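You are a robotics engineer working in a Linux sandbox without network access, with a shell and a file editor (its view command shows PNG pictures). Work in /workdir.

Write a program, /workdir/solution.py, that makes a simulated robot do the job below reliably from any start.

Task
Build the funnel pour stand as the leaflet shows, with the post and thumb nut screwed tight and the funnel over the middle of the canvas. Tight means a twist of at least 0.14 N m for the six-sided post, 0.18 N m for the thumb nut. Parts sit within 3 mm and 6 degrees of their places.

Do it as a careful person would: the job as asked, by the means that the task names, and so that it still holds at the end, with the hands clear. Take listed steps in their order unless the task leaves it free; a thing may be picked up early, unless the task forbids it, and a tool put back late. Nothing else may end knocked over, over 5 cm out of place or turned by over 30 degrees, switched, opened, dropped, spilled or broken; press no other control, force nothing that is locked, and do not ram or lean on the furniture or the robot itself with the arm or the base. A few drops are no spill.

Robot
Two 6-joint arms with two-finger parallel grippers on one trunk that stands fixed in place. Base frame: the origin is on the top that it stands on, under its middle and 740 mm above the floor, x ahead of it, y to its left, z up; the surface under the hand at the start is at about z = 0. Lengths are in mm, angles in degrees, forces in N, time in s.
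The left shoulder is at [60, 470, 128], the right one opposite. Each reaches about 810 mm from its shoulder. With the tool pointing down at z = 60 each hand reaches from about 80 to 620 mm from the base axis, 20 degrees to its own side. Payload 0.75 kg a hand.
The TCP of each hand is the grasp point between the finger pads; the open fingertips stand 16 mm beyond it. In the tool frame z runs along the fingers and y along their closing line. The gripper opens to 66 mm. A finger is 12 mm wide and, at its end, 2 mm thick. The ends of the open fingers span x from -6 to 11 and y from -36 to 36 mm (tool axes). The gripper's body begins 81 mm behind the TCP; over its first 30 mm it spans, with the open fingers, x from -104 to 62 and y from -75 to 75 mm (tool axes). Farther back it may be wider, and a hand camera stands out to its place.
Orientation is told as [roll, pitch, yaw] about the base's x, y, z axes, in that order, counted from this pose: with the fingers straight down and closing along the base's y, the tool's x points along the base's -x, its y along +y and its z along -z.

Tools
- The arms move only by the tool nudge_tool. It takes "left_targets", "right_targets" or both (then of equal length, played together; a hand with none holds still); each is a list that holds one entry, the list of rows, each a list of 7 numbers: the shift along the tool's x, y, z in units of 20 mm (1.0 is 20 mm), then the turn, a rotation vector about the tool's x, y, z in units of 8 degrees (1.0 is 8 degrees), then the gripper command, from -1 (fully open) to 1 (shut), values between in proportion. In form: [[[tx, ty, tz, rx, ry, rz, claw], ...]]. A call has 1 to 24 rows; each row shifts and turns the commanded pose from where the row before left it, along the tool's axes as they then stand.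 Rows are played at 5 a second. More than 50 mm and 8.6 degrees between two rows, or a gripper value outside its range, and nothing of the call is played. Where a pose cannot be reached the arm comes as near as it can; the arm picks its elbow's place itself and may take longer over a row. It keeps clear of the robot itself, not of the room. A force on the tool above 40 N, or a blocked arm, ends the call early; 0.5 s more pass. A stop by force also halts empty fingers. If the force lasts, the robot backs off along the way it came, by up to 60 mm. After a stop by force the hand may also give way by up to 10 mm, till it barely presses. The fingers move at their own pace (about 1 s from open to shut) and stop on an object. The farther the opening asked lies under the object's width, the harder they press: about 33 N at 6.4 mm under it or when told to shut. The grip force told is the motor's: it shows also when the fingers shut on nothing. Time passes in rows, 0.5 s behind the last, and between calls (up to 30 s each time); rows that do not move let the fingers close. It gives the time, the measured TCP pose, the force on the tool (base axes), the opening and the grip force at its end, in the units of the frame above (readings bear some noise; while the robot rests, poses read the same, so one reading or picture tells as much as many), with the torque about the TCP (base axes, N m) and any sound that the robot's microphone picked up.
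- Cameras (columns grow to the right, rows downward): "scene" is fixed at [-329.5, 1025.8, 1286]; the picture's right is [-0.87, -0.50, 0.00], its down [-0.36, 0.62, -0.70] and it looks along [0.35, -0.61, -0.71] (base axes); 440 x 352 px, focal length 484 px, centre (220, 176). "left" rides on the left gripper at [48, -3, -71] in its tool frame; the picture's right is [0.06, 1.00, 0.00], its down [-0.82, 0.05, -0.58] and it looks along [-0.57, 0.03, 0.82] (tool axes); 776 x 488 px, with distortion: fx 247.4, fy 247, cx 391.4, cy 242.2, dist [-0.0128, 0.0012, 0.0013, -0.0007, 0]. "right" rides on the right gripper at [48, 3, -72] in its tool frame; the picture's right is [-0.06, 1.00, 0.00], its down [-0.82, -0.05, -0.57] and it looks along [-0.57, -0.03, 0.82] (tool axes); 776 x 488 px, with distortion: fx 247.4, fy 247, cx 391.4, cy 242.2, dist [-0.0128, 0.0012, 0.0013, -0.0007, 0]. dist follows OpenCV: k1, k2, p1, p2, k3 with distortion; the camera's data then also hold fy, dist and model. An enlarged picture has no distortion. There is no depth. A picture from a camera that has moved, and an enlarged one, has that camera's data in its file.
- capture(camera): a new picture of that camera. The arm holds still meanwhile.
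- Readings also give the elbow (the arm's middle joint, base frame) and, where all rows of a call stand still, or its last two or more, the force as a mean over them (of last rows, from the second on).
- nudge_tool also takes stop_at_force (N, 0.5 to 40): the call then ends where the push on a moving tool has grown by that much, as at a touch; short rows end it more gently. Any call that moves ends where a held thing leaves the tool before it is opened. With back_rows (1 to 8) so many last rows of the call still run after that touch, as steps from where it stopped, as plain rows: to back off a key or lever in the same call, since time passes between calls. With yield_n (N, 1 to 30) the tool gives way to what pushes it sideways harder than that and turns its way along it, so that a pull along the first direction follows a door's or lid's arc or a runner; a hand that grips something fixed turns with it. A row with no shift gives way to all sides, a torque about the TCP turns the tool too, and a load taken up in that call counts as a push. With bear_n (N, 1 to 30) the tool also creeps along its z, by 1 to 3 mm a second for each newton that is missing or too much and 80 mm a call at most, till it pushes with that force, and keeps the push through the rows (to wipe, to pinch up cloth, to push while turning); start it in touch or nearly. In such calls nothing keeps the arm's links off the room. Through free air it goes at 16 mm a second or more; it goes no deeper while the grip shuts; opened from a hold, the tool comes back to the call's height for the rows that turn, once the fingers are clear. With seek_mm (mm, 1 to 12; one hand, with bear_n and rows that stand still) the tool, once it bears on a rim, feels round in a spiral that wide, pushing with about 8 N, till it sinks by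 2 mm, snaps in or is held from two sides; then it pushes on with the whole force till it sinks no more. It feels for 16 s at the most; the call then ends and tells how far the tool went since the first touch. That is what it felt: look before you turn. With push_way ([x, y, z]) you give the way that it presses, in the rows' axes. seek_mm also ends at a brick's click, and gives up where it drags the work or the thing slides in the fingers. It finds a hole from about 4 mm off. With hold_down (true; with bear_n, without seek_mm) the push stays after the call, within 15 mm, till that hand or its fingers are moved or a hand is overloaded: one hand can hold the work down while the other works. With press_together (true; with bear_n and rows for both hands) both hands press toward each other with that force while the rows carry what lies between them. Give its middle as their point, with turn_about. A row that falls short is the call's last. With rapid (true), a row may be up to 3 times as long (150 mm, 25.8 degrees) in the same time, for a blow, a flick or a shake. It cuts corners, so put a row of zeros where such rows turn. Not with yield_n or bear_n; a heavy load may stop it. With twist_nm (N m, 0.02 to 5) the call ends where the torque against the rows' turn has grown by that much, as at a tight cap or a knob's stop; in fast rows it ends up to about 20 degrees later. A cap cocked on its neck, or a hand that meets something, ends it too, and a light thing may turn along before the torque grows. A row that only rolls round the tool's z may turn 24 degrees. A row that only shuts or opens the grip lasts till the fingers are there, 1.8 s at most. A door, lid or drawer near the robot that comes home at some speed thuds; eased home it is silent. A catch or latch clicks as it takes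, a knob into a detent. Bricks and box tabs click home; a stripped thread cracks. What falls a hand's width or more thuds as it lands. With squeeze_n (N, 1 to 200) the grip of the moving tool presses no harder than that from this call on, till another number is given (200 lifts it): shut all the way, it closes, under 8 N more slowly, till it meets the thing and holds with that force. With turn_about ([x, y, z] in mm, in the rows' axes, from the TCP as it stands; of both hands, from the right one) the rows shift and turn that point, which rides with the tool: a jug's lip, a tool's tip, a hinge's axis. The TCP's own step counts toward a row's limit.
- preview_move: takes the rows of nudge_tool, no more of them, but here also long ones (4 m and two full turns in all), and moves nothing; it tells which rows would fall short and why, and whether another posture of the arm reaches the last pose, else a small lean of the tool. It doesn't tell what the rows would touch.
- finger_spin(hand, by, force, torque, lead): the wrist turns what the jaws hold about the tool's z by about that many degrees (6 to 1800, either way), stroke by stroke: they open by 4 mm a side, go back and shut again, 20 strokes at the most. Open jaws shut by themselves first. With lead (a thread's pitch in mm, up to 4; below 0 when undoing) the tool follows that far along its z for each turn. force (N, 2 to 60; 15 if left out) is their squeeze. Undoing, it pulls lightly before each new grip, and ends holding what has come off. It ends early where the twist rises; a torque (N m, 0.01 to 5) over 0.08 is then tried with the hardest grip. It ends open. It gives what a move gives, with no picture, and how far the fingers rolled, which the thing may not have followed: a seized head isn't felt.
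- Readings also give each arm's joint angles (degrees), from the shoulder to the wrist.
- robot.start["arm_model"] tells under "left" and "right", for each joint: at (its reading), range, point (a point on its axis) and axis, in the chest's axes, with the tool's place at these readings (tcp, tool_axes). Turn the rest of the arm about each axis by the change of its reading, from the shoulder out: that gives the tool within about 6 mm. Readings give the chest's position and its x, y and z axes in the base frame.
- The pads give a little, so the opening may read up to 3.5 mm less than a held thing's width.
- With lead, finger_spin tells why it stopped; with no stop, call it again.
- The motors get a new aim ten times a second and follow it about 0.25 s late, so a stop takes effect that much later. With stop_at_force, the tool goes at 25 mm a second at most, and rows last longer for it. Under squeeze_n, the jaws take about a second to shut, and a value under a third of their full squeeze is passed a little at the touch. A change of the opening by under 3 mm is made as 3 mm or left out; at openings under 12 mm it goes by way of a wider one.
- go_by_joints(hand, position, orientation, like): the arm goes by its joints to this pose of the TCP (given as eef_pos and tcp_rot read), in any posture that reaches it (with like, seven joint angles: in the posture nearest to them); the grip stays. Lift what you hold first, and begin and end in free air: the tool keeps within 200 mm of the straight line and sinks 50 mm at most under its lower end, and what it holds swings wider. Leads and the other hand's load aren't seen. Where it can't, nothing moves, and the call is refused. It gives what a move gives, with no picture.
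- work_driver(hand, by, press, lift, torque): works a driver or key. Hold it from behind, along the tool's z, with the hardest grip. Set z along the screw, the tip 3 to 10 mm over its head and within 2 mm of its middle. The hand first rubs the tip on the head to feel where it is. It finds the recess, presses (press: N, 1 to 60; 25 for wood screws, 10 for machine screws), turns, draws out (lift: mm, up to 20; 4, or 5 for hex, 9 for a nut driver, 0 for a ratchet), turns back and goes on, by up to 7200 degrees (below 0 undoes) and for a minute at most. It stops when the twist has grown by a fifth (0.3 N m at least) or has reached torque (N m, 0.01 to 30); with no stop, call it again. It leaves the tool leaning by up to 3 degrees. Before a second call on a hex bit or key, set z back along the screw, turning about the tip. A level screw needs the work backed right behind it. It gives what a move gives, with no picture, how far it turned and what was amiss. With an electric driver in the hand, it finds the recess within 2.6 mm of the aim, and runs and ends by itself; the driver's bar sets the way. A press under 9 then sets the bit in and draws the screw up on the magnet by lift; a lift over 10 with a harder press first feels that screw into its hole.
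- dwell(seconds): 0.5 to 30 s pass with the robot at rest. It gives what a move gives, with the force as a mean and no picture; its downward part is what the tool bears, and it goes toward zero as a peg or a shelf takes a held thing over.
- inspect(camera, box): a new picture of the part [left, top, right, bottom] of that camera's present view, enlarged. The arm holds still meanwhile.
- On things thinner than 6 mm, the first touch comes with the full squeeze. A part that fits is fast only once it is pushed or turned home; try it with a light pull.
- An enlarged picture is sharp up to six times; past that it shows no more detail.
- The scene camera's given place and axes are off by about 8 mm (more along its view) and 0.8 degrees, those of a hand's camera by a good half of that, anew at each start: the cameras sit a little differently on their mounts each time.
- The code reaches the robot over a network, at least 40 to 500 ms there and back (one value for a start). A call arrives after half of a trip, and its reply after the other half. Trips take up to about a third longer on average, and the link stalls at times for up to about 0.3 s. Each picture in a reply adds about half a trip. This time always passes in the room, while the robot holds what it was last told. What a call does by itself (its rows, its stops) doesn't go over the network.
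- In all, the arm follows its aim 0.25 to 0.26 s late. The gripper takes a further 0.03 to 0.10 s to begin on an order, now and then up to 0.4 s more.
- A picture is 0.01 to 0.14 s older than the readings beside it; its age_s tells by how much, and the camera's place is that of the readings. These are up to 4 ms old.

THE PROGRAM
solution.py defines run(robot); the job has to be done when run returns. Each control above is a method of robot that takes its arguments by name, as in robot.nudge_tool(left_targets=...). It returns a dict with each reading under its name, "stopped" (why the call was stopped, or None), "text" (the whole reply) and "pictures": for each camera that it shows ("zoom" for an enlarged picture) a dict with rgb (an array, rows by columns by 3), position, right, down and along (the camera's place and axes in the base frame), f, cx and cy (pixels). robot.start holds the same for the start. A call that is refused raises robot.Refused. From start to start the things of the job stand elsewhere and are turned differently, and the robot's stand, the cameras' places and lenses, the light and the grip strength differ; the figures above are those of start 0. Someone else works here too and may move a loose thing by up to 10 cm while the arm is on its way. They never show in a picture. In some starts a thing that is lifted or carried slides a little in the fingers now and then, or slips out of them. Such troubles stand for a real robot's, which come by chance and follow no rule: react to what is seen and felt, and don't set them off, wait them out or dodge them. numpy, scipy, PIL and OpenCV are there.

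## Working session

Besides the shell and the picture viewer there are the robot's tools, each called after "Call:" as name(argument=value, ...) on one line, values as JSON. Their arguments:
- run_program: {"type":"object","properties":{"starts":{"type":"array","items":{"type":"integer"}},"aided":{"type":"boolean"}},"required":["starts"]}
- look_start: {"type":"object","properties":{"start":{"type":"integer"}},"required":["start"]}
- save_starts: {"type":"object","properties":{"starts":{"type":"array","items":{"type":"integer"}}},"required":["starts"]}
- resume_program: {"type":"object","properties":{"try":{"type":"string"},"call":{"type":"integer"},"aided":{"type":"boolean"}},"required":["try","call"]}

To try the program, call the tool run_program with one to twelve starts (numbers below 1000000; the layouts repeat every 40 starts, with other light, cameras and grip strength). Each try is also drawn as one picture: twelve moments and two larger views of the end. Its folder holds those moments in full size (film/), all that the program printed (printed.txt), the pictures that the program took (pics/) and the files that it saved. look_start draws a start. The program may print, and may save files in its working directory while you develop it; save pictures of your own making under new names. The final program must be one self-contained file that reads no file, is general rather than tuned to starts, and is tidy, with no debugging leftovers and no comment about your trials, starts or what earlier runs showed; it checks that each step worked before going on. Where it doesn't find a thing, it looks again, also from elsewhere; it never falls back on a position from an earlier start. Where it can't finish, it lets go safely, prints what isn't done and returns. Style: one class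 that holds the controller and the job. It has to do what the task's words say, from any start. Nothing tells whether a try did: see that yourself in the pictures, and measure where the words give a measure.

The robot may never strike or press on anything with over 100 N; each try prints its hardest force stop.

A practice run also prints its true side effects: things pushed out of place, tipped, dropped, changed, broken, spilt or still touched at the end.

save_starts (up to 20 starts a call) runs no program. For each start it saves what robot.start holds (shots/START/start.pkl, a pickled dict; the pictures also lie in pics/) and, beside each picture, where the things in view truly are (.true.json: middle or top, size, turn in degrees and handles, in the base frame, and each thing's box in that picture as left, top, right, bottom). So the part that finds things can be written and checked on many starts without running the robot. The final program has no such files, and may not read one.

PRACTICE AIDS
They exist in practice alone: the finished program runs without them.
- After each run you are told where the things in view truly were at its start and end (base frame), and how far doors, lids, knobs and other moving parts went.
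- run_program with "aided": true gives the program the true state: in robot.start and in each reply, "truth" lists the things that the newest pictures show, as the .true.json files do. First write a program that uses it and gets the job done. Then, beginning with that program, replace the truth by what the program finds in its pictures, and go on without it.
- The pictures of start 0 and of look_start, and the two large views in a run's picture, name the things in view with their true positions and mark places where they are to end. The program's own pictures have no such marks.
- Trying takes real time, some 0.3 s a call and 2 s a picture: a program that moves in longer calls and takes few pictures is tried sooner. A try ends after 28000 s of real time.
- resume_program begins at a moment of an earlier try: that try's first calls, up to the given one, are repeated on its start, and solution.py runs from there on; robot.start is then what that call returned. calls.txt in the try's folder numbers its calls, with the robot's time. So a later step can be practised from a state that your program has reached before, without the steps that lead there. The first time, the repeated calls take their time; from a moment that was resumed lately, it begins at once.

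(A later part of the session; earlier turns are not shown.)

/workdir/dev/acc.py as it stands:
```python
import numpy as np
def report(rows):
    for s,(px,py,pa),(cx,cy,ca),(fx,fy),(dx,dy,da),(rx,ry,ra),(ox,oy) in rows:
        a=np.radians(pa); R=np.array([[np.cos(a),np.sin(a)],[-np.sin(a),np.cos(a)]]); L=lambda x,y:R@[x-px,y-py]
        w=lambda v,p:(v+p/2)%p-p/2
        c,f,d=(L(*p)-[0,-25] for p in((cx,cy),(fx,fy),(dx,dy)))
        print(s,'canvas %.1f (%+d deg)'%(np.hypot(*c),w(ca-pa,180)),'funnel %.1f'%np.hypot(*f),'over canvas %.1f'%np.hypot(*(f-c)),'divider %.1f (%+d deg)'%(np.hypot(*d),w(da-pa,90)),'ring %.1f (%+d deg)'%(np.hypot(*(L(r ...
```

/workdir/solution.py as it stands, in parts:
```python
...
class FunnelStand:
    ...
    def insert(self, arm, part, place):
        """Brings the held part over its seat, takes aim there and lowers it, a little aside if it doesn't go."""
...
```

View /workdir/pics/a.png

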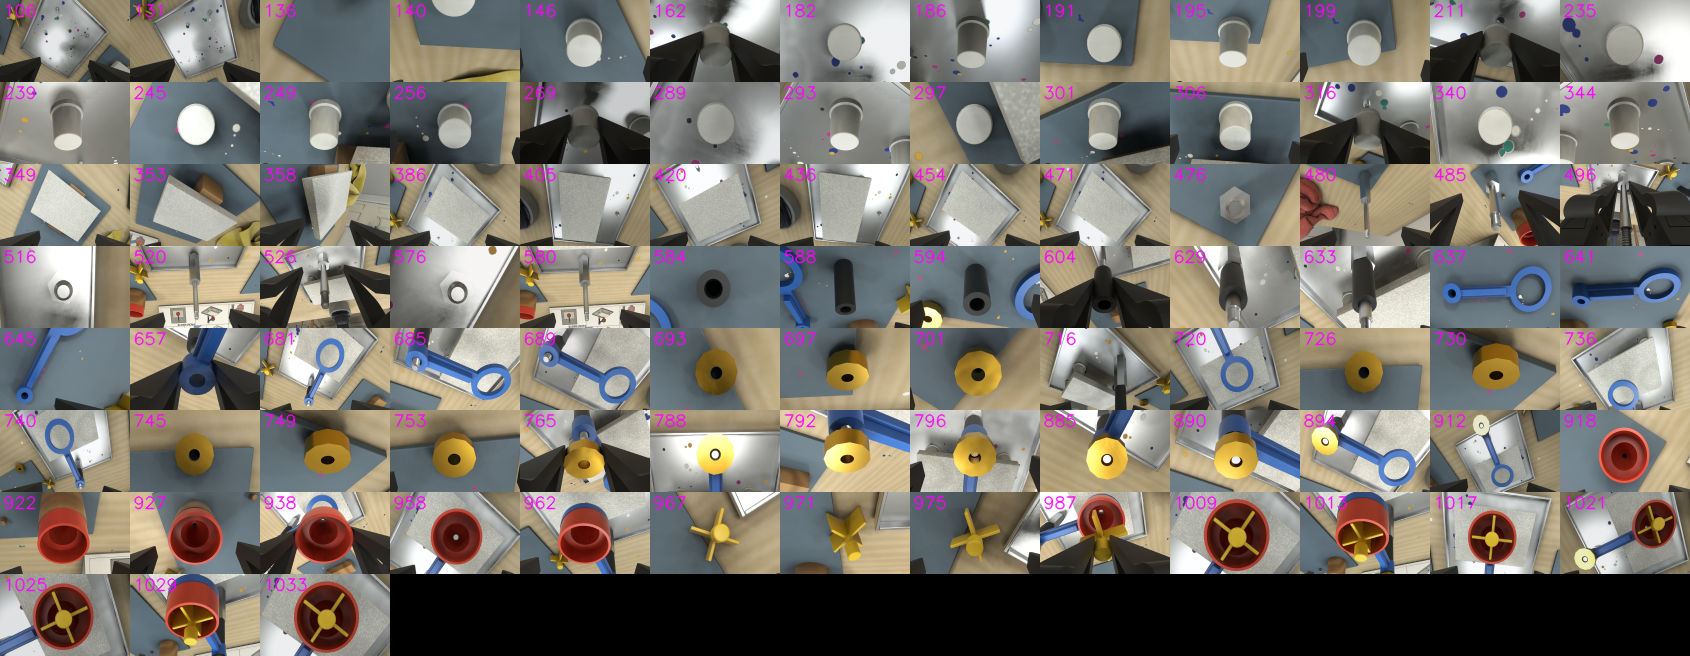

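Call:
run_program(starts=[403,404,405,406,408,409,411,413,414,415,417,427], aided=true)

```text
start 403: the program ran to its end; ended at 1567 s after 913 calls; force stops 0; side effects: none; picture: runs/059_start403/film.png
truly, at the start (base frame, mm): drip pan middle [335.0, 10.0, 11.0], turned -94.0 degrees; canvas riser middle [269.0, 182.0, 21.0], turned -5.0 degrees; canvas riser middle [412.0, 331.0, 21.0], turned 8.0 degrees; canvas riser middle [372.0, 223.0, 21.0], turned 61.0 degrees; canvas riser middle [402.0, 168.0, 21.0], turned 78.0 degrees; small canvas middle [302.0, 276.0, 49.0], turned -92.0 degrees; spacer sleeve middle [352.0, -173.0, 31.0], turned 50.0 degrees; ring arm middle [305.0, -343.0, 16.0], turned -83.0 degrees; pouring funnel middle [446.0, -153.0, 23.0], turned -58.0 degrees; funnel divider middle [348.0, -258.0, 28.0], turned -75.0 degrees; six-sided post middle [405.0, -335.0, 82.0], turned 90.0 degrees; thumb nut middle [154.0, -287.0, 8.0], turned 111.0 degrees; funnel board middle [315.0, -255.0, 31.0], turned -90.0 degrees; riser board middle [342.0, 275.0, 21.0], turned -92.0 degrees; funnel stand leaflet middle [592.0, 25.0, 133.0], turned -91.0 degrees; red painting t-shirt middle [256.0, -529.0, 35.0], its own corners (two of the hem, then the upper outer ends) [[197.0, -553.0, 1.0], [247.0, -506.0, 1.0], [362.0, -539.0, 1.0], [281.0, -568.0, 1.0]], the middle of its top edge [272.0, -550.0, 77.0], 17% lying open
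truly, at the end (base frame, mm): drip pan middle [196.0, -14.0, 11.0], turned -95.0 degrees; canvas riser middle [130.0, -69.0, 23.0], turned -165.0 degrees; canvas riser middle [213.0, 44.0, 23.0], turned 31.0 degrees; canvas riser middle [141.0, 51.0, 23.0], turned 168.0 degrees; canvas riser middle [202.0, -74.0, 23.0], turned 170.0 degrees; small canvas middle [171.0, -12.0, 46.0], turned 85.0 degrees; spacer sleeve middle [276.0, -21.0, 101.0], turned 139.0 degrees; ring arm middle [216.0, -16.0, 136.0], turned -95.0 degrees; pouring funnel middle [171.0, -12.0, 121.0], turned -35.0 degrees; funnel divider middle [171.0, -12.0, 158.0], turned -5.0 degrees; six-sided post middle [276.0, -21.0, 84.0], turned -80.0 degrees; thumb nut middle [276.0, -21.0, 154.0], turned 6.0 degrees; riser board middle [342.0, 275.0, 21.0], turned -92.0 degrees; red painting t-shirt middle [256.0, -529.0, 35.0], its own corners (two of the hem, then the upper outer ends) [[197.0, -553.0, 1.0], [247.0, -506.0, 1.0], [362.0, -539.0, 1.0], [281.0, -568.0, 1.0]], the middle of its top edge [272.0, -550.0, 77.0], 17% lying open; funnel board middle [314.0, -255.0, 31.0], turned -90.0 degrees; yellow towel middle [285.0, 536.0, 22.0], its own corners [[229.0, 581.0, 1.0], [191.0, 496.0, 28.0], [217.0, 469.0, 1.0], [424.0, 474.0, 3.0]], 28% lying open
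The stand is built.

start 404: the program ran to its end; ended at 1904 s after 965 calls; force stops 0; side effects: none; picture: runs/059_start404/film.png
truly, at the start (base frame, mm): drip pan middle [276.0, 8.0, 11.0], turned 89.0 degrees; canvas riser middle [396.0, 319.0, 21.0], turned 32.0 degrees; canvas riser middle [323.0, 184.0, 21.0], turned 70.0 degrees; canvas riser middle [397.0, 390.0, 21.0], turned 83.0 degrees; canvas riser middle [374.0, 191.0, 21.0], turned 4.0 degrees; small canvas middle [272.0, 294.0, 49.0], turned -93.0 degrees; spacer sleeve middle [349.0, -360.0, 31.0], turned -133.0 degrees; ring arm middle [288.0, -300.0, 16.0], turned -94.0 degrees; pouring funnel middle [408.0, -261.0, 43.0], turned 83.0 degrees; funnel divider middle [265.0, -180.0, 28.0], turned 106.0 degrees; six-sided post middle [406.0, -344.0, 82.0], turned 86.0 degrees; thumb nut middle [138.0, -211.0, 8.0], turned 143.0 degrees; riser board middle [312.0, 292.0, 21.0], turned -93.0 degrees; funnel board middle [322.0, -257.0, 31.0], turned -94.0 degrees; funnel stand leaflet middle [579.0, -11.0, 133.0], turned -90.0 degrees; red painting t-shirt middle [256.0, -529.0, 35.0], its own corners (two of the hem, then the upper outer ends) [[197.0, -553.0, 1.0], [247.0, -506.0, 1.0], [362.0, -539.0, 1.0], [281.0, -568.0, 1.0]], the middle of its top edge [272.0, -550.0, 77.0], 17% lying open
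truly, at the end (base frame, mm): drip pan middle [263.0, 16.0, 11.0], turned 97.0 degrees; canvas riser middle [245.0, 75.0, 23.0], turned -112.0 degrees; canvas riser middle [259.0, -45.0, 23.0], turned -116.0 degrees; canvas riser middle [331.0, -37.0, 23.0], turned -71.0 degrees; small canvas middle [287.0, 19.0, 46.0], turned 96.0 degrees; spacer sleeve middle [184.0, 6.0, 101.0], turned -166.0 degrees; ring arm middle [243.0, 14.0, 136.0], turned 96.0 degrees; pouring funnel middle [287.0, 18.0, 121.0], turned 7.0 degrees; funnel divider middle [288.0, 20.0, 158.0], turned 6.0 degrees; six-sided post middle [183.0, 7.0, 84.0], turned 52.0 degrees; thumb nut middle [183.0, 7.0, 154.0], turned -25.0 degrees; riser board middle [312.0, 292.0, 21.0], turned -93.0 degrees; red painting t-shirt middle [256.0, -529.0, 35.0], its own corners (two of the hem, then the upper outer ends) [[197.0, -553.0, 1.0], [247.0, -506.0, 1.0], [362.0, -539.0, 1.0], [281.0, -568.0, 1.0]], the middle of its top edge [272.0, -550.0, 77.0], 17% lying open; funnel board middle [321.0, -258.0, 31.0], turned -95.0 degrees; yellow towel middle [285.0, 536.0, 22.0], its own corners [[229.0, 581.0, 1.0], [191.0, 496.0, 28.0], [217.0, 469.0, 1.0], [424.0, 474.0, 3.0]], 28% lying open
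The stand is built.

start 405: the program ran to its end; ended at 1832 s after 917 calls; force stops 0; side effects: none; picture: runs/059_start405/film.png
truly, at the start (base frame, mm): drip pan middle [334.0, -39.0, 11.0], turned 100.0 degrees; canvas riser middle [449.0, 292.0, 21.0], turned 105.0 degrees; canvas riser middle [357.0, 139.0, 21.0], turned -81.0 degrees; canvas riser middle [421.0, 195.0, 21.0], turned -67.0 degrees; canvas riser middle [254.0, 182.0, 21.0], turned 3.0 degrees; small canvas middle [336.0, 237.0, 49.0], turned -97.0 degrees; spacer sleeve middle [441.0, -316.0, 31.0], turned -35.0 degrees; ring arm middle [336.0, -347.0, 16.0], turned -65.0 degrees; pouring funnel middle [440.0, -245.0, 49.0], turned 90.0 degrees; funnel divider middle [306.0, -216.0, 28.0], turned -34.0 degrees; six-sided post middle [455.0, -385.0, 82.0], turned 90.0 degrees; thumb nut middle [224.0, -231.0, 8.0], turned 49.0 degrees; riser board middle [376.0, 231.0, 21.0], turned -97.0 degrees; funnel board middle [365.0, -305.0, 31.0], turned -90.0 degrees; funnel stand leaflet middle [648.0, -9.0, 133.0], turned -91.0 degrees; red painting t-shirt middle [306.0, -579.0, 35.0], its own corners (two of the hem, then the upper outer ends) [[246.0, -603.0, 1.0], [297.0, -556.0, 1.0], [412.0, -590.0, 1.0], [330.0, -618.0, 1.0]], the middle of its top edge [322.0, -600.0, 77.0], 17% lying open
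truly, at the end (base frame, mm): drip pan middle [273.0, 0.0, 11.0], turned 95.0 degrees; canvas riser middle [267.0, -61.0, 23.0], turned -58.0 degrees; canvas riser middle [257.0, 58.0, 23.0], turned 41.0 degrees; canvas riser middle [338.0, -55.0, 23.0], turned -52.0 degrees; small canvas middle [297.0, 1.0, 46.0], turned 94.0 degrees; spacer sleeve middle [193.0, -6.0, 101.0], turned 97.0 degrees; ring arm middle [253.0, -1.0, 136.0], turned 95.0 degrees; pouring funnel middle [298.0, 3.0, 121.0], turned -169.0 degrees; funnel divider middle [298.0, 2.0, 159.0], turned 94.0 degrees; six-sided post middle [193.0, -7.0, 84.0], turned -25.0 degrees; thumb nut middle [193.0, -7.0, 154.0], turned -134.0 degrees; yellow towel middle [335.0, 486.0, 22.0], its own corners [[279.0, 530.0, 1.0], [241.0, 446.0, 28.0], [267.0, 419.0, 1.0], [475.0, 424.0, 3.0]], 28% lying open; funnel board middle [363.0, -305.0, 31.0], turned -91.0 degrees; riser board middle [376.0, 231.0, 21.0], turned -97.0 degrees; red painting t-shirt middle [306.0, -579.0, 35.0], its own corners (two of the hem, then the upper outer ends) [[246.0, -603.0, 1.0], [297.0, -556.0, 1.0], [412.0, -590.0, 1.0], [330.0, -618.0, 1.0]], the middle of its top edge [322.0, -600.0, 77.0], 17% lying open
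The stand is built.

start 406: the program ran to its end; ended at 1716 s after 958 calls; force stops 0; side effects: none; picture: runs/059_start406/film.png
truly, at the start (base frame, mm): drip pan middle [374.0, -48.0, 11.0], turned -84.0 degrees; canvas riser middle [455.0, 344.0, 19.0], turned -81.0 degrees; canvas riser middle [247.0, 129.0, 21.0], turned 42.0 degrees; canvas riser middle [439.0, 257.0, 21.0], turned 7.0 degrees; canvas riser middle [367.0, 121.0, 21.0], turned -130.0 degrees; small canvas middle [325.0, 225.0, 49.0], turned -90.0 degrees; spacer sleeve middle [515.0, -211.0, 9.0], turned 91.0 degrees; ring arm middle [338.0, -353.0, 16.0], turned 76.0 degrees; pouring funnel middle [440.0, -245.0, 49.0], turned 90.0 degrees; funnel divider middle [370.0, -219.0, 28.0], turned -9.0 degrees; six-sided post middle [455.0, -385.0, 82.0], turned 90.0 degrees; thumb nut middle [193.0, -267.0, 8.0], turned 7.0 degrees; riser board middle [365.0, 225.0, 21.0], turned -90.0 degrees; funnel board middle [365.0, -305.0, 31.0], turned -90.0 degrees; funnel stand leaflet middle [635.0, -76.0, 133.0], turned -88.0 degrees; yellow towel middle [335.0, 486.0, 22.0], its own corners [[279.0, 531.0, 1.0], [241.0, 446.0, 28.0], [267.0, 419.0, 1.0], [474.0, 424.0, 3.0]], 28% lying open
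truly, at the end (base frame, mm): drip pan middle [206.0, -20.0, 11.0], turned -100.0 degrees; canvas riser middle [205.0, -82.0, 23.0], turned 104.0 degrees; canvas riser middle [135.0, -69.0, 23.0], turned 55.0 degrees; small canvas middle [182.0, -16.0, 46.0], turned -100.0 degrees; spacer sleeve middle [285.0, -35.0, 101.0], turned 26.0 degrees; ring arm middle [225.0, -24.0, 136.0], turned -100.0 degrees; pouring funnel middle [181.0, -18.0, 121.0], turned 26.0 degrees; funnel divider middle [181.0, -17.0, 159.0], turned 171.0 degrees; six-sided post middle [284.0, -34.0, 84.0], turned 155.0 degrees; thumb nut middle [284.0, -34.0, 154.0], turned -127.0 degrees; yellow towel middle [335.0, 486.0, 22.0], its own corners [[279.0, 531.0, 1.0], [241.0, 446.0, 28.0], [267.0, 419.0, 1.0], [474.0, 424.0, 3.0]], 28% lying open; funnel board middle [363.0, -305.0, 31.0], turned -91.0 degrees; riser board middle [365.0, 225.0, 21.0], turned -90.0 degrees; red painting t-shirt middle [306.0, -579.0, 35.0], its own corners (two of the hem, then the upper outer ends) [[247.0, -603.0, 1.0], [297.0, -556.0, 1.0], [412.0, -589.0, 1.0], [331.0, -618.0, 1.0]], the middle of its top edge [322.0, -600.0, 77.0], 17% lying open
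The stand is built.

start 408: the program ran to its end; ended at 1902 s after 983 calls; force stops 0; side effects: none; picture: runs/059_start408/film.png
truly, at the start (base frame, mm): drip pan middle [350.0, -27.0, 11.0], turned 177.0 degrees; canvas riser middle [393.0, 316.0, 21.0], turned 93.0 degrees; canvas riser middle [396.0, 258.0, 21.0], turned 93.0 degrees; canvas riser middle [403.0, 164.0, 21.0], turned 40.0 degrees; canvas riser middle [338.0, 122.0, 21.0], turned -16.0 degrees; small canvas middle [268.0, 222.0, 49.0], turned -87.0 degrees; spacer sleeve middle [479.0, -260.0, 9.0], turned 95.0 degrees; ring arm middle [340.0, -384.0, 16.0], turned -2.0 degrees; pouring funnel middle [332.0, -229.0, 43.0], turned 169.0 degrees; funnel divider middle [246.0, -220.0, 28.0], turned -110.0 degrees; thumb nut middle [151.0, -273.0, 8.0], turned -81.0 degrees; riser board middle [308.0, 224.0, 21.0], turned -87.0 degrees; funnel stand leaflet middle [595.0, -27.0, 133.0], turned -89.0 degrees; funnel board middle [315.0, -305.0, 31.0], turned -90.0 degrees
truly, at the end (base frame, mm): drip pan middle [267.0, -18.0, 11.0], turned -179.0 degrees; canvas riser middle [326.0, 44.0, 23.0], turned 9.0 degrees; canvas riser middle [207.0, -30.0, 23.0], turned -73.0 degrees; canvas riser middle [327.0, -28.0, 23.0], turned -70.0 degrees; canvas riser middle [206.0, 41.0, 23.0], turned -17.0 degrees; small canvas middle [266.0, 8.0, 46.0], turned -178.0 degrees; spacer sleeve middle [268.0, -98.0, 101.0], turned 10.0 degrees; ring arm middle [267.0, -38.0, 136.0], turned -179.0 degrees; pouring funnel middle [266.0, 6.0, 121.0], turned 46.0 degrees; funnel divider middle [266.0, 7.0, 158.0], turned -179.0 degrees; six-sided post middle [269.0, -98.0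, 84.0], turned 152.0 degrees; thumb nut middle [269.0, -98.0, 154.0], turned 88.0 degrees; funnel board middle [312.0, -305.0, 31.0], turned -91.0 degrees; yellow towel middle [285.0, 486.0, 22.0], its own corners [[229.0, 531.0, 1.0], [191.0, 446.0, 28.0], [217.0, 419.0, 1.0], [424.0, 424.0, 3.0]], 28% lying open; riser board middle [308.0, 224.0, 21.0], turned -87.0 degrees; red painting t-shirt middle [256.0, -579.0, 35.0], its own corners (two of the hem, then the upper outer ends) [[197.0, -603.0, 1.0], [247.0, -556.0, 1.0], [362.0, -589.0, 1.0], [281.0, -618.0, 1.0]], the middle of its top edge [272.0, -600.0, 77.0], 17% lying open
Setback: there is no free way
Setback: the right hand lost its hold
The stand is built.

start 409: the program ran to its end; ended at 1737 s after 892 calls; force stops 0; side effects: none; picture: runs/059_start409/film.png
truly, at the start (base frame, mm): drip pan middle [355.0, 10.0, 11.0], turned -90.0 degrees; canvas riser middle [357.0, 176.0, 21.0], turned 89.0 degrees; canvas riser middle [407.0, 159.0, 19.0], turned -29.0 degrees; canvas riser middle [399.0, 246.0, 21.0], turned 159.0 degrees; canvas riser middle [307.0, 171.0, 21.0], turned 82.0 degrees; small canvas middle [318.0, 271.0, 49.0], turned -86.0 degrees; spacer sleeve middle [530.0, -352.0, 9.0], turned -90.0 degrees; ring arm middle [340.0, -313.0, 16.0], turned -102.0 degrees; pouring funnel middle [428.0, -133.0, 29.0], turned -115.0 degrees; funnel divider middle [355.0, -195.0, 28.0], turned 110.0 degrees; six-sided post middle [455.0, -335.0, 82.0], turned 90.0 degrees; thumb nut middle [234.0, -193.0, 11.0], turned -30.0 degrees; riser board middle [358.0, 274.0, 21.0], turned -86.0 degrees; funnel board middle [365.0, -255.0, 31.0], turned -90.0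 degrees; funnel stand leaflet middle [625.0, -54.0, 133.0], turned -91.0 degrees; red painting t-shirt middle [306.0, -529.0, 35.0], its own corners (two of the hem, then the upper outer ends) [[247.0, -553.0, 1.0], [297.0, -506.0, 1.0], [412.0, -539.0, 1.0], [331.0, -568.0, 1.0]], the middle of its top edge [322.0, -550.0, 77.0], 17% lying open
truly, at the end (base frame, mm): drip pan middle [195.0, -18.0, 11.0], turned -96.0 degrees; canvas riser middle [128.0, -71.0, 23.0], turned -101.0 degrees; canvas riser middle [213.0, 41.0, 23.0], turned 5.0 degrees; canvas riser middle [199.0, -78.0, 23.0], turned -111.0 degrees; canvas riser middle [141.0, 48.0, 23.0], turned -96.0 degrees; small canvas middle [172.0, -14.0, 46.0], turned -98.0 degrees; spacer sleeve middle [275.0, -26.0, 101.0], turned -59.0 degrees; ring arm middle [215.0, -20.0, 136.0], turned -97.0 degrees; pouring funnel middle [170.0, -16.0, 121.0], turned -26.0 degrees; funnel divider middle [171.0, -16.0, 158.0], turned 173.0 degrees; six-sided post middle [275.0, -26.0, 84.0], turned 144.0 degrees; thumb nut middle [275.0, -26.0, 154.0], turned -110.0 degrees; riser board middle [357.0, 277.0, 21.0], turned -86.0 degrees; red painting t-shirt middle [306.0, -529.0, 35.0], its own corners (two of the hem, then the upper outer ends) [[247.0, -553.0, 1.0], [297.0, -506.0, 1.0], [412.0, -539.0, 1.0], [331.0, -568.0, 1.0]], the middle of its top edge [322.0, -550.0, 77.0], 17% lying open; funnel board middle [364.0, -256.0, 31.0], turned -91.0 degrees; yellow towel middle [335.0, 536.0, 22.0], its own corners [[279.0, 581.0, 1.0], [241.0, 496.0, 28.0], [267.0, 469.0, 1.0], [474.0, 474.0, 3.0]], 28% lying open
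Setback: the divider has moved
The stand is built.

start 411: the program ran to its end; ended at 2119 s after 1179 calls; force stops 0; side effects: none; picture: runs/059_start411/film.png
truly, at the start (base frame, mm): drip pan middle [306.0, 15.0, 11.0], turned -97.0 degrees; canvas riser middle [451.0, 393.0, 21.0], turned -143.0 degrees; canvas riser middle [464.0, 308.0, 21.0], turned 131.0 degrees; canvas riser middle [420.0, 204.0, 21.0], turned -171.0 degrees; canvas riser middle [406.0, 246.0, 21.0], turned -70.0 degrees; small canvas middle [333.0, 277.0, 49.0], turned -84.0 degrees; spacer sleeve middle [521.0, -332.0, 9.0], turned 88.0 degrees; ring arm middle [346.0, -323.0, 16.0], turned -149.0 degrees; pouring funnel middle [497.0, -228.0, 37.0], turned 4.0 degrees; funnel divider middle [372.0, -165.0, 28.0], turned -64.0 degrees; six-sided post middle [455.0, -335.0, 82.0], turned 90.0 degrees; thumb nut middle [198.0, -229.0, 8.0], turned 43.0 degrees; funnel board middle [365.0, -255.0, 31.0], turned -90.0 degrees; riser board middle [373.0, 281.0, 21.0], turned -84.0 degrees; funnel stand leaflet middle [626.0, 29.0, 133.0], turned -90.0 degrees; red painting t-shirt middle [306.0, -529.0, 35.0], its own corners (two of the hem, then the upper outer ends) [[247.0, -553.0, 1.0], [297.0, -506.0, 1.0], [412.0, -539.0, 1.0], [331.0, -568.0, 1.0]], the middle of its top edge [322.0, -550.0, 77.0], 17% lying open
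truly, at the end (base frame, mm): drip pan middle [201.0, -11.0, 11.0], turned -94.0 degrees; canvas riser middle [208.0, -71.0, 23.0], turned -70.0 degrees; canvas riser middle [217.0, 47.0, 23.0], turned -149.0 degrees; canvas riser middle [145.0, 53.0, 23.0], turned 148.0 degrees; canvas riser middle [136.0, -67.0, 23.0], turned 42.0 degrees; small canvas middle [177.0, -9.0, 46.0], turned -94.0 degrees; spacer sleeve middle [282.0, -17.0, 101.0], turned 78.0 degrees; ring arm middle [221.0, -13.0, 136.0], turned -94.0 degrees; pouring funnel middle [177.0, -10.0, 121.0], turned -81.0 degrees; funnel divider middle [176.0, -10.0, 158.0], turned 86.0 degrees; six-sided post middle [281.0, -17.0, 84.0], turned 162.0 degrees; thumb nut middle [281.0, -17.0, 154.0], turned 52.0 degrees; riser board middle [373.0, 281.0, 21.0], turned -84.0 degrees; red painting t-shirt middle [306.0, -529.0, 35.0], its own corners (two of the hem, then the upper outer ends) [[247.0, -553.0, 1.0], [297.0, -506.0, 1.0], [412.0, -539.0, 1.0], [331.0, -568.0, 1.0]], the middle of its top edge [322.0, -550.0, 77.0], 17% lying open; funnel board middle [364.0, -255.0, 31.0], turned -90.0 degrees; yellow towel middle [335.0, 536.0, 22.0], its own corners [[279.0, 581.0, 1.0], [241.0, 496.0, 28.0], [267.0, 469.0, 1.0], [474.0, 474.0, 3.0]], 28% lying open
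Setback: the post has moved
The stand is built.

start 413: the program ran to its end; ended at 1625 s after 829 calls; force stops 0; side effects: none; picture: runs/059_start413/film.png
truly, at the start (base frame, mm): drip pan middle [319.0, 18.0, 11.0], turned 95.0 degrees; canvas riser middle [390.0, 252.0, 21.0], turned 50.0 degrees; canvas riser middle [405.0, 304.0, 21.0], turned 90.0 degrees; canvas riser middle [404.0, 175.0, 21.0], turned 89.0 degrees; canvas riser middle [242.0, 185.0, 21.0], turned 170.0 degrees; small canvas middle [275.0, 275.0, 49.0], turned -90.0 degrees; spacer sleeve middle [375.0, -154.0, 31.0], turned 50.0 degrees; ring arm middle [285.0, -300.0, 16.0], turned -90.0 degrees; pouring funnel middle [155.0, -178.0, 20.0], turned -81.0 degrees; funnel divider middle [284.0, -205.0, 28.0], turned 160.0 degrees; six-sided post middle [405.0, -335.0, 82.0], turned 90.0 degrees; thumb nut middle [206.0, -242.0, 14.0], turned 102.0 degrees; funnel board middle [315.0, -255.0, 31.0], turned -90.0 degrees; riser board middle [315.0, 275.0, 21.0], turned -90.0 degrees; funnel stand leaflet middle [575.0, -48.0, 133.0], turned -89.0 degrees; red painting t-shirt middle [256.0, -529.0, 35.0], its own corners (two of the hem, then the upper outer ends) [[196.0, -553.0, 1.0], [247.0, -506.0, 1.0], [362.0, -540.0, 1.0], [280.0, -568.0, 1.0]], the middle of its top edge [272.0, -550.0, 77.0], 17% lying open
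truly, at the end (base frame, mm): drip pan middle [267.0, 7.0, 11.0], turned 99.0 degrees; canvas riser middle [336.0, -43.0, 23.0], turned -63.0 degrees; canvas riser middle [248.0, 64.0, 23.0], turned 168.0 degrees; canvas riser middle [265.0, -54.0, 23.0], turned -83.0 degrees; small canvas middle [292.0, 11.0, 46.0], turned 98.0 degrees; spacer sleeve middle [188.0, -5.0, 101.0], turned -171.0 degrees; ring arm middle [247.0, 4.0, 136.0], turned 99.0 degrees; pouring funnel middle [292.0, 12.0, 121.0], turned 159.0 degrees; funnel divider middle [292.0, 11.0, 158.0], turned 98.0 degrees; six-sided post middle [188.0, -5.0, 84.0], turned 54.0 degrees; thumb nut middle [188.0, -5.0, 154.0], turned -89.0 degrees; riser board middle [315.0, 274.0, 21.0], turned -90.0 degrees; red painting t-shirt middle [256.0, -529.0, 35.0], its own corners (two of the hem, then the upper outer ends) [[196.0, -553.0, 1.0], [247.0, -506.0, 1.0], [362.0, -540.0, 1.0], [280.0, -568.0, 1.0]], the middle of its top edge [272.0, -550.0, 77.0], 17% lying open; funnel board middle [314.0, -255.0, 31.0], turned -90.0 degrees; yellow towel middle [285.0, 536.0, 22.0], its own corners [[229.0, 580.0, 1.0], [191.0, 496.0, 28.0], [217.0, 469.0, 1.0], [425.0, 474.0, 3.0]], 28% lying open
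The stand is built.

start 414: the program ran to its end; ended at 1506 s after 891 calls; force stops 0; side effects: none; picture: runs/059_start414/film.png
truly, at the start (base frame, mm): drip pan middle [349.0, 12.0, 11.0], turned -90.0 degrees; canvas riser middle [398.0, 230.0, 21.0], turned -35.0 degrees; canvas riser middle [451.0, 332.0, 21.0], turned 7.0 degrees; canvas riser middle [272.0, 189.0, 21.0], turned 15.0 degrees; canvas riser middle [379.0, 156.0, 19.0], turned 41.0 degrees; small canvas middle [329.0, 277.0, 49.0], turned -93.0 degrees; spacer sleeve middle [454.0, -261.0, 31.0], turned -101.0 degrees; ring arm middle [380.0, -334.0, 16.0], turned -1.0 degrees; pouring funnel middle [471.0, -129.0, 23.0], turned 43.0 degrees; funnel divider middle [329.0, -189.0, 28.0], turned -106.0 degrees; six-sided post middle [455.0, -335.0, 82.0], turned 90.0 degrees; thumb nut middle [188.0, -192.0, 8.0], turned -171.0 degrees; funnel board middle [365.0, -255.0, 31.0], turned -90.0 degrees; riser board middle [369.0, 275.0, 21.0], turned -93.0 degrees; funnel stand leaflet middle [640.0, 0.0, 133.0], turned -92.0 degrees; red painting t-shirt middle [306.0, -529.0, 35.0], its own corners (two of the hem, then the upper outer ends) [[247.0, -553.0, 1.0], [297.0, -506.0, 1.0], [412.0, -539.0, 1.0], [331.0, -568.0, 1.0]], the middle of its top edge [322.0, -550.0, 77.0], 17% lying open
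truly, at the end (base frame, mm): drip pan middle [201.0, -13.0, 11.0], turned -96.0 degrees; canvas riser middle [147.0, 53.0, 23.0], turned 74.0 degrees; canvas riser middle [218.0, 45.0, 23.0], turned -81.0 degrees; canvas riser middle [134.0, -66.0, 23.0], turned -123.0 degrees; canvas riser middle [205.0, -73.0, 23.0], turned 54.0 degrees; small canvas middle [177.0, -10.0, 46.0], turned 84.0 degrees; spacer sleeve middle [281.0, -22.0, 101.0], turned 47.0 degrees; ring arm middle [221.0, -15.0, 136.0], turned -97.0 degrees; pouring funnel middle [177.0, -9.0, 121.0], turned 56.0 degrees; funnel divider middle [176.0, -9.0, 158.0], turned -96.0 degrees; six-sided post middle [280.0, -21.0, 84.0], turned -82.0 degrees; thumb nut middle [280.0, -21.0, 154.0], turned -125.0 degrees; red painting t-shirt middle [306.0, -529.0, 35.0], its own corners (two of the hem, then the upper outer ends) [[247.0, -553.0, 1.0], [297.0, -506.0, 1.0], [412.0, -539.0, 1.0], [331.0, -568.0, 1.0]], the middle of its top edge [322.0, -550.0, 77.0], 17% lying open; riser board middle [369.0, 274.0, 21.0], turned -93.0 degrees; funnel board middle [363.0, -255.0, 31.0], turned -91.0 degrees; yellow towel middle [335.0, 536.0, 22.0], its own corners [[279.0, 581.0, 1.0], [241.0, 496.0, 28.0], [267.0, 469.0, 1.0], [474.0, 474.0, 3.0]], 28% lying open
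The stand is built.

start 415: the program ran to its end; ended at 1552 s after 858 calls; force stops 0; side effects: none; picture: runs/059_start415/film.png
truly, at the start (base frame, mm): drip pan middle [301.0, 17.0, 11.0], turned -93.0 degrees; canvas riser middle [404.0, 406.0, 15.0], turned 123.0 degrees; canvas riser middle [405.0, 304.0, 21.0], turned 90.0 degrees; canvas riser middle [405.0, 246.0, 21.0], turned 90.0 degrees; canvas riser middle [250.0, 166.0, 21.0], turned 175.0 degrees; small canvas middle [275.0, 275.0, 49.0], turned -90.0 degrees; spacer sleeve middle [468.0, -313.0, 9.0], turned -100.0 degrees; ring arm middle [285.0, -300.0, 16.0], turned -90.0 degrees; pouring funnel middle [390.0, -195.0, 49.0], turned 90.0 degrees; funnel divider middle [203.0, -137.0, 26.0], turned 113.0 degrees; six-sided post middle [405.0, -335.0, 82.0], turned 90.0 degrees; thumb nut middle [202.0, -240.0, 14.0], turned -174.0 degrees; funnel board middle [315.0, -255.0, 31.0], turned -90.0 degrees; riser board middle [315.0, 275.0, 21.0], turned -90.0 degrees; funnel stand leaflet middle [571.0, 11.0, 133.0], turned -86.0 degrees; red painting t-shirt middle [256.0, -529.0, 35.0], its own corners (two of the hem, then the upper outer ends) [[197.0, -553.0, 1.0], [247.0, -506.0, 1.0], [362.0, -539.0, 1.0], [281.0, -568.0, 1.0]], the middle of its top edge [272.0, -550.0, 77.0], 17% lying open
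truly, at the end (base frame, mm): drip pan middle [214.0, 8.0, 11.0], turned -112.0 degrees; canvas riser middle [202.0, -52.0, 23.0], turned -62.0 degrees; canvas riser middle [245.0, 61.0, 23.0], turned -81.0 degrees; canvas riser middle [135.0, -25.0, 23.0], turned 0.0 degrees; small canvas middle [191.0, 17.0, 46.0], turned 69.0 degrees; spacer sleeve middle [288.0, -21.0, 101.0], turned 121.0 degrees; ring arm middle [232.0, 1.0, 136.0], turned -112.0 degrees; pouring funnel middle [191.0, 18.0, 121.0], turned -156.0 degrees; funnel divider middle [192.0, 17.0, 158.0], turned 158.0 degrees; six-sided post middle [288.0, -21.0, 84.0], turned -142.0 degrees; thumb nut middle [288.0, -21.0, 154.0], turned 7.0 degrees; riser board middle [315.0, 275.0, 21.0], turned -90.0 degrees; red painting t-shirt middle [256.0, -529.0, 35.0], its own corners (two of the hem, then the upper outer ends) [[197.0, -553.0, 1.0], [247.0, -506.0, 1.0], [362.0, -539.0, 1.0], [281.0, -568.0, 1.0]], the middle of its top edge [272.0, -550.0, 77.0], 17% lying open; funnel board middle [314.0, -256.0, 31.0], turned -90.0 degrees; yellow towel middle [285.0, 536.0, 22.0], its own corners [[229.0, 581.0, 1.0], [191.0, 496.0, 28.0], [217.0, 469.0, 1.0], [424.0, 474.0, 3.0]], 28% lying open
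The stand is built.

start 417: the program ran to its end; ended at 1532 s after 868 calls; force stops 0; side effects: none; picture: runs/059_start417/film.png
truly, at the start (base frame, mm): drip pan middle [231.0, -54.0, 11.0], turned -84.0 degrees; canvas riser middle [342.0, 121.0, 21.0], turned 45.0 degrees; canvas riser middle [383.0, 309.0, 21.0], turned -148.0 degrees; canvas riser middle [396.0, 187.0, 21.0], turned -50.0 degrees; canvas riser middle [210.0, 128.0, 21.0], turned 57.0 degrees; small canvas middle [280.0, 218.0, 49.0], turned -86.0 degrees; spacer sleeve middle [417.0, -346.0, 31.0], turned -36.0 degrees; ring arm middle [295.0, -336.0, 16.0], turned -96.0 degrees; pouring funnel middle [454.0, -234.0, 22.0], turned 79.0 degrees; funnel divider middle [285.0, -257.0, 28.0], turned -2.0 degrees; six-sided post middle [405.0, -385.0, 82.0], turned 90.0 degrees; thumb nut middle [224.0, -256.0, 14.0], turned -6.0 degrees; riser board middle [319.0, 221.0, 21.0], turned -86.0 degrees; funnel stand leaflet middle [595.0, -29.0, 133.0], turned -90.0 degrees; funnel board middle [315.0, -305.0, 31.0], turned -90.0 degrees; red painting t-shirt middle [256.0, -579.0, 35.0], its own corners (two of the hem, then the upper outer ends) [[196.0, -603.0, 1.0], [247.0, -556.0, 1.0], [362.0, -590.0, 1.0], [280.0, -618.0, 1.0]], the middle of its top edge [272.0, -600.0, 77.0], 17% lying open
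truly, at the end (base frame, mm): drip pan middle [199.0, -29.0, 11.0], turned -102.0 degrees; canvas riser middle [128.0, -76.0, 23.0], turned 22.0 degrees; canvas riser middle [199.0, -91.0, 23.0], turned 142.0 degrees; canvas riser middle [223.0, 27.0, 23.0], turned -65.0 degrees; canvas riser middle [152.0, 41.0, 23.0], turned 119.0 degrees; small canvas middle [176.0, -24.0, 46.0], turned 79.0 degrees; spacer sleeve middle [278.0, -46.0, 101.0], turned -139.0 degrees; ring arm middle [219.0, -33.0, 136.0], turned -102.0 degrees; pouring funnel middle [175.0, -23.0, 121.0], turned 78.0 degrees; funnel divider middle [175.0, -23.0, 158.0], turned 168.0 degrees; six-sided post middle [278.0, -45.0, 84.0], turned -86.0 degrees; thumb nut middle [278.0, -45.0, 154.0], turned -13.0 degrees; yellow towel middle [285.0, 486.0, 22.0], its own corners [[229.0, 530.0, 1.0], [191.0, 446.0, 28.0], [217.0, 419.0, 1.0], [425.0, 424.0, 3.0]], 28% lying open; funnel board middle [312.0, -306.0, 31.0], turned -90.0 degrees; riser board middle [319.0, 221.0, 21.0], turned -86.0 degrees; red painting t-shirt middle [256.0, -579.0, 35.0], its own corners (two of the hem, then the upper outer ends) [[196.0, -603.0, 1.0], [247.0, -556.0, 1.0], [362.0, -590.0, 1.0], [280.0, -618.0, 1.0]], the middle of its top edge [272.0, -600.0, 77.0], 17% lying open
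Setback: the riser has moved
The stand is built.

start 427: the program ran to its end; ended at 1771 s after 904 calls; force stops 0; side effects: none; picture: runs/059_start427/film.png
truly, at the start (base frame, mm): drip pan middle [380.0, -34.0, 11.0], turned -92.0 degrees; canvas riser middle [431.0, 304.0, 21.0], turned 13.0 degrees; canvas riser middle [455.0, 254.0, 21.0], turned 90.0 degrees; canvas riser middle [461.0, 363.0, 15.0], turned -162.0 degrees; canvas riser middle [436.0, 106.0, 19.0], turned -3.0 degrees; small canvas middle [325.0, 225.0, 49.0], turned -90.0 degrees; spacer sleeve middle [488.0, -334.0, 31.0], turned -79.0 degrees; ring arm middle [335.0, -350.0, 16.0], turned -90.0 degrees; pouring funnel middle [440.0, -245.0, 49.0], turned 90.0 degrees; funnel divider middle [260.0, -186.0, 26.0], turned 91.0 degrees; six-sided post middle [455.0, -385.0, 82.0], turned 90.0 degrees; thumb nut middle [186.0, -326.0, 8.0], turned -85.0 degrees; riser board middle [365.0, 225.0, 21.0], turned -90.0 degrees; funnel board middle [365.0, -305.0, 31.0], turned -90.0 degrees; funnel stand leaflet middle [625.0, -7.0, 133.0], turned -86.0 degrees; yellow towel middle [335.0, 486.0, 22.0], its own corners [[279.0, 531.0, 1.0], [241.0, 446.0, 28.0], [267.0, 419.0, 1.0], [474.0, 424.0, 3.0]], 28% lying open
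truly, at the end (base frame, mm): drip pan middle [220.0, -17.0, 11.0], turned -111.0 degrees; canvas riser middle [209.0, -77.0, 23.0], turned 83.0 degrees; canvas riser middle [141.0, -51.0, 23.0], turned 161.0 degrees; canvas riser middle [252.0, 34.0, 23.0], turned 22.0 degrees; small canvas middle [197.0, -8.0, 46.0], turned -110.0 degrees; spacer sleeve middle [295.0, -46.0, 101.0], turned -106.0 degrees; ring arm middle [239.0, -25.0, 136.0], turned -111.0 degrees; pouring funnel middle [197.0, -8.0, 121.0], turned 144.0 degrees; funnel divider middle [197.0, -7.0, 158.0], turned -111.0 degrees; six-sided post middle [295.0, -46.0, 84.0], turned -36.0 degrees; thumb nut middle [295.0, -46.0, 154.0], turned 22.0 degrees; yellow towel middle [335.0, 486.0, 22.0], its own corners [[279.0, 531.0, 1.0], [241.0, 446.0, 28.0], [267.0, 419.0, 1.0], [474.0, 424.0, 3.0]], 28% lying open; funnel board middle [363.0, -305.0, 31.0], turned -91.0 degrees; riser board middle [365.0, 225.0, 21.0], turned -90.0 degrees; red painting t-shirt middle [306.0, -579.0, 35.0], its own corners (two of the hem, then the upper outer ends) [[247.0, -603.0, 1.0], [297.0, -556.0, 1.0], [412.0, -589.0, 1.0], [331.0, -618.0, 1.0]], the middle of its top edge [322.0, -600.0, 77.0], 17% lying open
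The stand is built.
```

```bash
cd /workdir; cp solution_058.py solution.py; cmp solution.py runs/058_start389/solution.py && echo same; python - <<'E'
import sys; sys.path.insert(0,'dev')
from acc import report
report([
(403,(196,-14,-95),(171,-12,85),(171,-12),(171,-12,-5),(216,-16,-95),(276,-21)),
(404,(263,16,97),(287,19,96),(287,18),(288,20,6),(243,14,96),(183,7)),
(405,(273,0,95),(297,1,94),(298,3),(298,2,94),(253,-1,95),(193,-7)),
(406,(206,-20,-100),(182,-16,-100),(181,-18),(181,-17,171),(225,-24,-100),(284,-34)),
(408,(267,-18,-179),(266,8,-178),(266,6),(266,7,-179),(267,-38,-179),(269,-98)),
(409,(195,-18,-96),(172,-14,-98),(170,-16),(171,-16,173),(215,-20,-97),(275,-26)),
(411,(201,-11,-94),(177,-9,-94),(177,-10),(176,-10,86),(221,-13,-94),(281,-17)),
(413,(267,7,99),(292,11,98),(292,12),(292,11,98),(247,4,99),(188,-5)),
(414,(201,-13,-96),(177,-10,84),(177,-9),(176,-9,-96),(221,-15,-97),(280,-21)),
(415,(214,8,-112),(191,17,69),(191,18),(192,17,158),(232,1,-112),(288,-21)),
(417,(199,-29,-102),(176,-24,79),(175,-23),(175,-23,168),(219,-33,-102),(278,-45)),
(427,(220,-17,-111),(197,-8,-110),(197,-8),(197,-7,-111),(239,-25,-111),(295,-46)),
])
E
for d in runs/059_start*; do echo -n "${d##*start}: "; grep "snug" $d/out.txt | sed 's/.*snug \(True\|False\) q5 [-0-9]* T \([-0-9.]*\).*/\1:\2/' | tr '\n' ' '; echo; done; grep -B4 "SETBACK" runs/059_start408/out.txt runs/059_start411/out.txt | cut -c10-190; grep -c SOUND runs/059_start*/out.txt | tr '\n' ' '
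```

```text
same
403 canvas 0.2 (+0 deg) funnel 0.2 over canvas 0.0 divider 0.2 (+0 deg) ring 0.3 (+0 deg) post 0.3 div local [ 0.2 -0.1] canvas local [ 0.2 -0.1]
404 canvas 0.8 (-1 deg) funnel 1.3 over canvas 1.0 divider 1.0 (-1 deg) ring 0.5 (-1 deg) post 1.0 div local [ 0.9 -0.3] canvas local [0.1 0.8]
405 canvas 1.5 (-1 deg) funnel 0.8 over canvas 2.2 divider 0.2 (-1 deg) ring 0.7 (+0 deg) post 0.3 div local [-0.2 -0.1] canvas local [-1.1  1. ]
406 canvas 0.7 (+0 deg) funnel 2.4 over canvas 2.2 divider 1.4 (+1 deg) ring 0.9 (+0 deg) post 0.8 div local [ 1.4 -0.1] canvas local [0.2 0.7]
408 canvas 1.2 (+1 deg) funnel 1.1 over canvas 2.0 divider 0.6 (+0 deg) ring 0.3 (+0 deg) post 0.6 div local [ 0.6 -0. ] canvas local [ 0.5 -1. ]
409 canvas 2.3 (-2 deg) funnel 0.6 over canvas 2.8 divider 1.1 (-1 deg) ring 0.1 (-1 deg) post 0.6 div local [0.5 0.9] canvas local [-1.6  1.7]
411 canvas 1.0 (+0 deg) funnel 1.2 over canvas 1.0 divider 0.7 (+0 deg) ring 0.6 (+0 deg) post 0.5 div local [ 0.7 -0. ] canvas local [-0.3  0.9]
413 canvas 0.3 (-1 deg) funnel 1.1 over canvas 1.0 divider 0.3 (-1 deg) ring 0.3 (+0 deg) post 0.5 div local [ 0.  -0.3] canvas local [ 0.  -0.3]
414 canvas 0.9 (+0 deg) funnel 1.6 over canvas 1.0 divider 1.4 (+0 deg) ring 0.1 (-1 deg) post 0.7 div local [-1.4 -0.3] canvas local [-0.5  0.8]
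415 canvas 0.4 (+1 deg) funnel 0.7 over canvas 1.0 divider 1.2 (+0 deg) ring 0.7 (+0 deg) post 1.0 div local [-0.1  1.2] canvas local [0.3 0.3]
417 canvas 1.5 (+1 deg) funnel 0.9 over canvas 1.4 divider 0.9 (+0 deg) ring 0.5 (+0 deg) post 1.0 div local [-0.9  0.3] canvas local [-0.1  1.5]
427 canvas 0.3 (+1 deg) funnel 0.3 over canvas 0.0 divider 1.1 (+0 deg) ring 0.9 (+0 deg) post 0.5 div local [-1.1 -0.1] canvas local [-0.2  0.3]
403: True:0.37 True:0.41 
404: True:0.42 True:0.35 
405: True:0.46 True:0.37 
406: True:0.43 True:0.37 
408: True:0.36 True:0.37 
409: True:0.44 True:0.36 
411: True:0.35 True:0.38 
413: True:0.46 True:0.39 
414: True:0.38 True:0.35 
415: True:0.38 True:0.36 
417: True:0.46 True:0.34 
427: True:0.39 True:0.37 
start408/out.txt-#302      confirm [271.1 222.5  41.2] t0 h92 0.81 
start408/out.txt-#307      take_hold canvas in tool [-37.8  19.3  49.6] h-139 F[-0.1 -0.4 -2.4] gap 16.3 
start408/out.txt-#312      measure_grip in tool [-43.5   8.4  51.1] axis [  -1.2 -100.    -1.3] h-179 0.68 
start408/out.txt-#320    route NONE [175.3   6.   77.2] lean 60>-28 -> [243.4   9.7 222.3] lean 10>-0 
start408/out.txt:#320    SETBACK there is no free way

start408/out.txt-#415    confirm [ 400.1 -387.     6.4] t0 h-1 0.79 
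start408/out.txt-#420    take_hold post in tool [ 0.3 -0.3 74.4] h60 F[-4.5 -1.   2. ] gap 20.2 
start408/out.txt-#421    insert right post
start408/out.txt-#422      STOP stopped in row 5 (right hand): the held thing left the tool; the commanded pose is now the
start408/out.txt:#422      SETBACK the right hand lost its hold

start411/out.txt-#570      feel_down False foot [ 0.2  1.  86.3] 
start411/out.txt-#571      lower False miss [-1.8 -5.  19.9] F[1.5 1.2 6.3] gap 17.9 
start411/out.txt-#576      measure_grip in tool [28.9  0.6 24.5] axis [-89.9  -1.7 -43.8] h178 0.83 
start411/out.txt-#576      track_pan False [195.3 -11.5  -0.2] t0 h-94 0.00/0.00 
start411/out.txt:#576      SETBACK the post has moved
runs/059_start403/out.txt:0 runs/059_start404/out.txt:0 runs/059_start405/out.txt:0 runs/059_start406/out.txt:0 runs/059_start408/out.txt:0 runs/059_start409/out.txt:0 runs/059_start411/out.txt:0 runs/059_start413/out.txt:0 runs/059_start414/out.txt:0 runs/059_start415/out.txt:0 runs/059_start417/out.txt:0 runs/059_start427/out.txt:0 
```

```bash
cd /workdir; sed -n 1,40p solution.py; grep -n "#" solution.py | grep -v "# -----" | cut -c1-150; grep -c "^class " solution.py; grep -n "^class \|print(" solution.py
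```

```text
"""Builds the funnel pour stand with two arms, guided by the hand cameras.

The arms first learn their own errors from the outlines of the two boards and the pan. Each part is then found by
fitting its shape to the pictures, grasped, measured in the fingers, put on and looked at again. A step that goes
wrong raises a Setback and is tried anew from a fresh look.

Lengths are in mm, angles in degrees, forces in N. A pose is a 4 x 4 matrix.
"""
from functools import cache
from types import SimpleNamespace as Record

import cv2
import numpy as np
from scipy import ndimage
from scipy.spatial import ConvexHull, cKDTree
from scipy.spatial.transform import Rotation

X, Y, Z = np.eye(3)
STAR = np.r_[np.eye(3), -np.eye(3)]
RAD = np.pi / 180


# ---------------------------------------------------------------- rigid motions

def length(v):
    return np.linalg.norm(v, axis=-1)


def unit(v):
    v = np.asarray(v, float)
    return v / np.maximum(length(v), 1e-12)[..., None]


def dot(a, b):
    return np.einsum("...i,...i->...", a, b)


def angle(a, b):
    return np.arccos(np.clip(dot(unit(a), unit(b)), -1, 1)) / RAD

355:# A colour class maps red, blue and light (see log_colour) to a fit from 0 to 1.
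373:# In the pan's frame: the height of its floor, its pins and its stud, and the canvas's middle.
907:# The gripper's body as boxes in the tool's frame; the robot's trunk and shoulders as points in the base frame.
1326:# How far the nut drags the ring arm along as it comes tight.
1329:# What a part is put on, the point of that which it aims at, and the part's pose from there in the pan's axes.
1337:# The looks that survey an arm's side: x and y from its board, the hand's yaw and lean, and the distance.
1341:# How far each joint's aim may run ahead of it in a push.
1343:# The twist (N m) that ends a fast stroke, and the reading, the wrist's friction included, at which a thread is tight.
2
1347:class Setback(Exception):
1357:class FunnelStand:
2161:                print("Setback:", trouble)
2181:        print("Not done: " + ", ".join(what for what, _ in todo) if todo else "The stand is built.")
```

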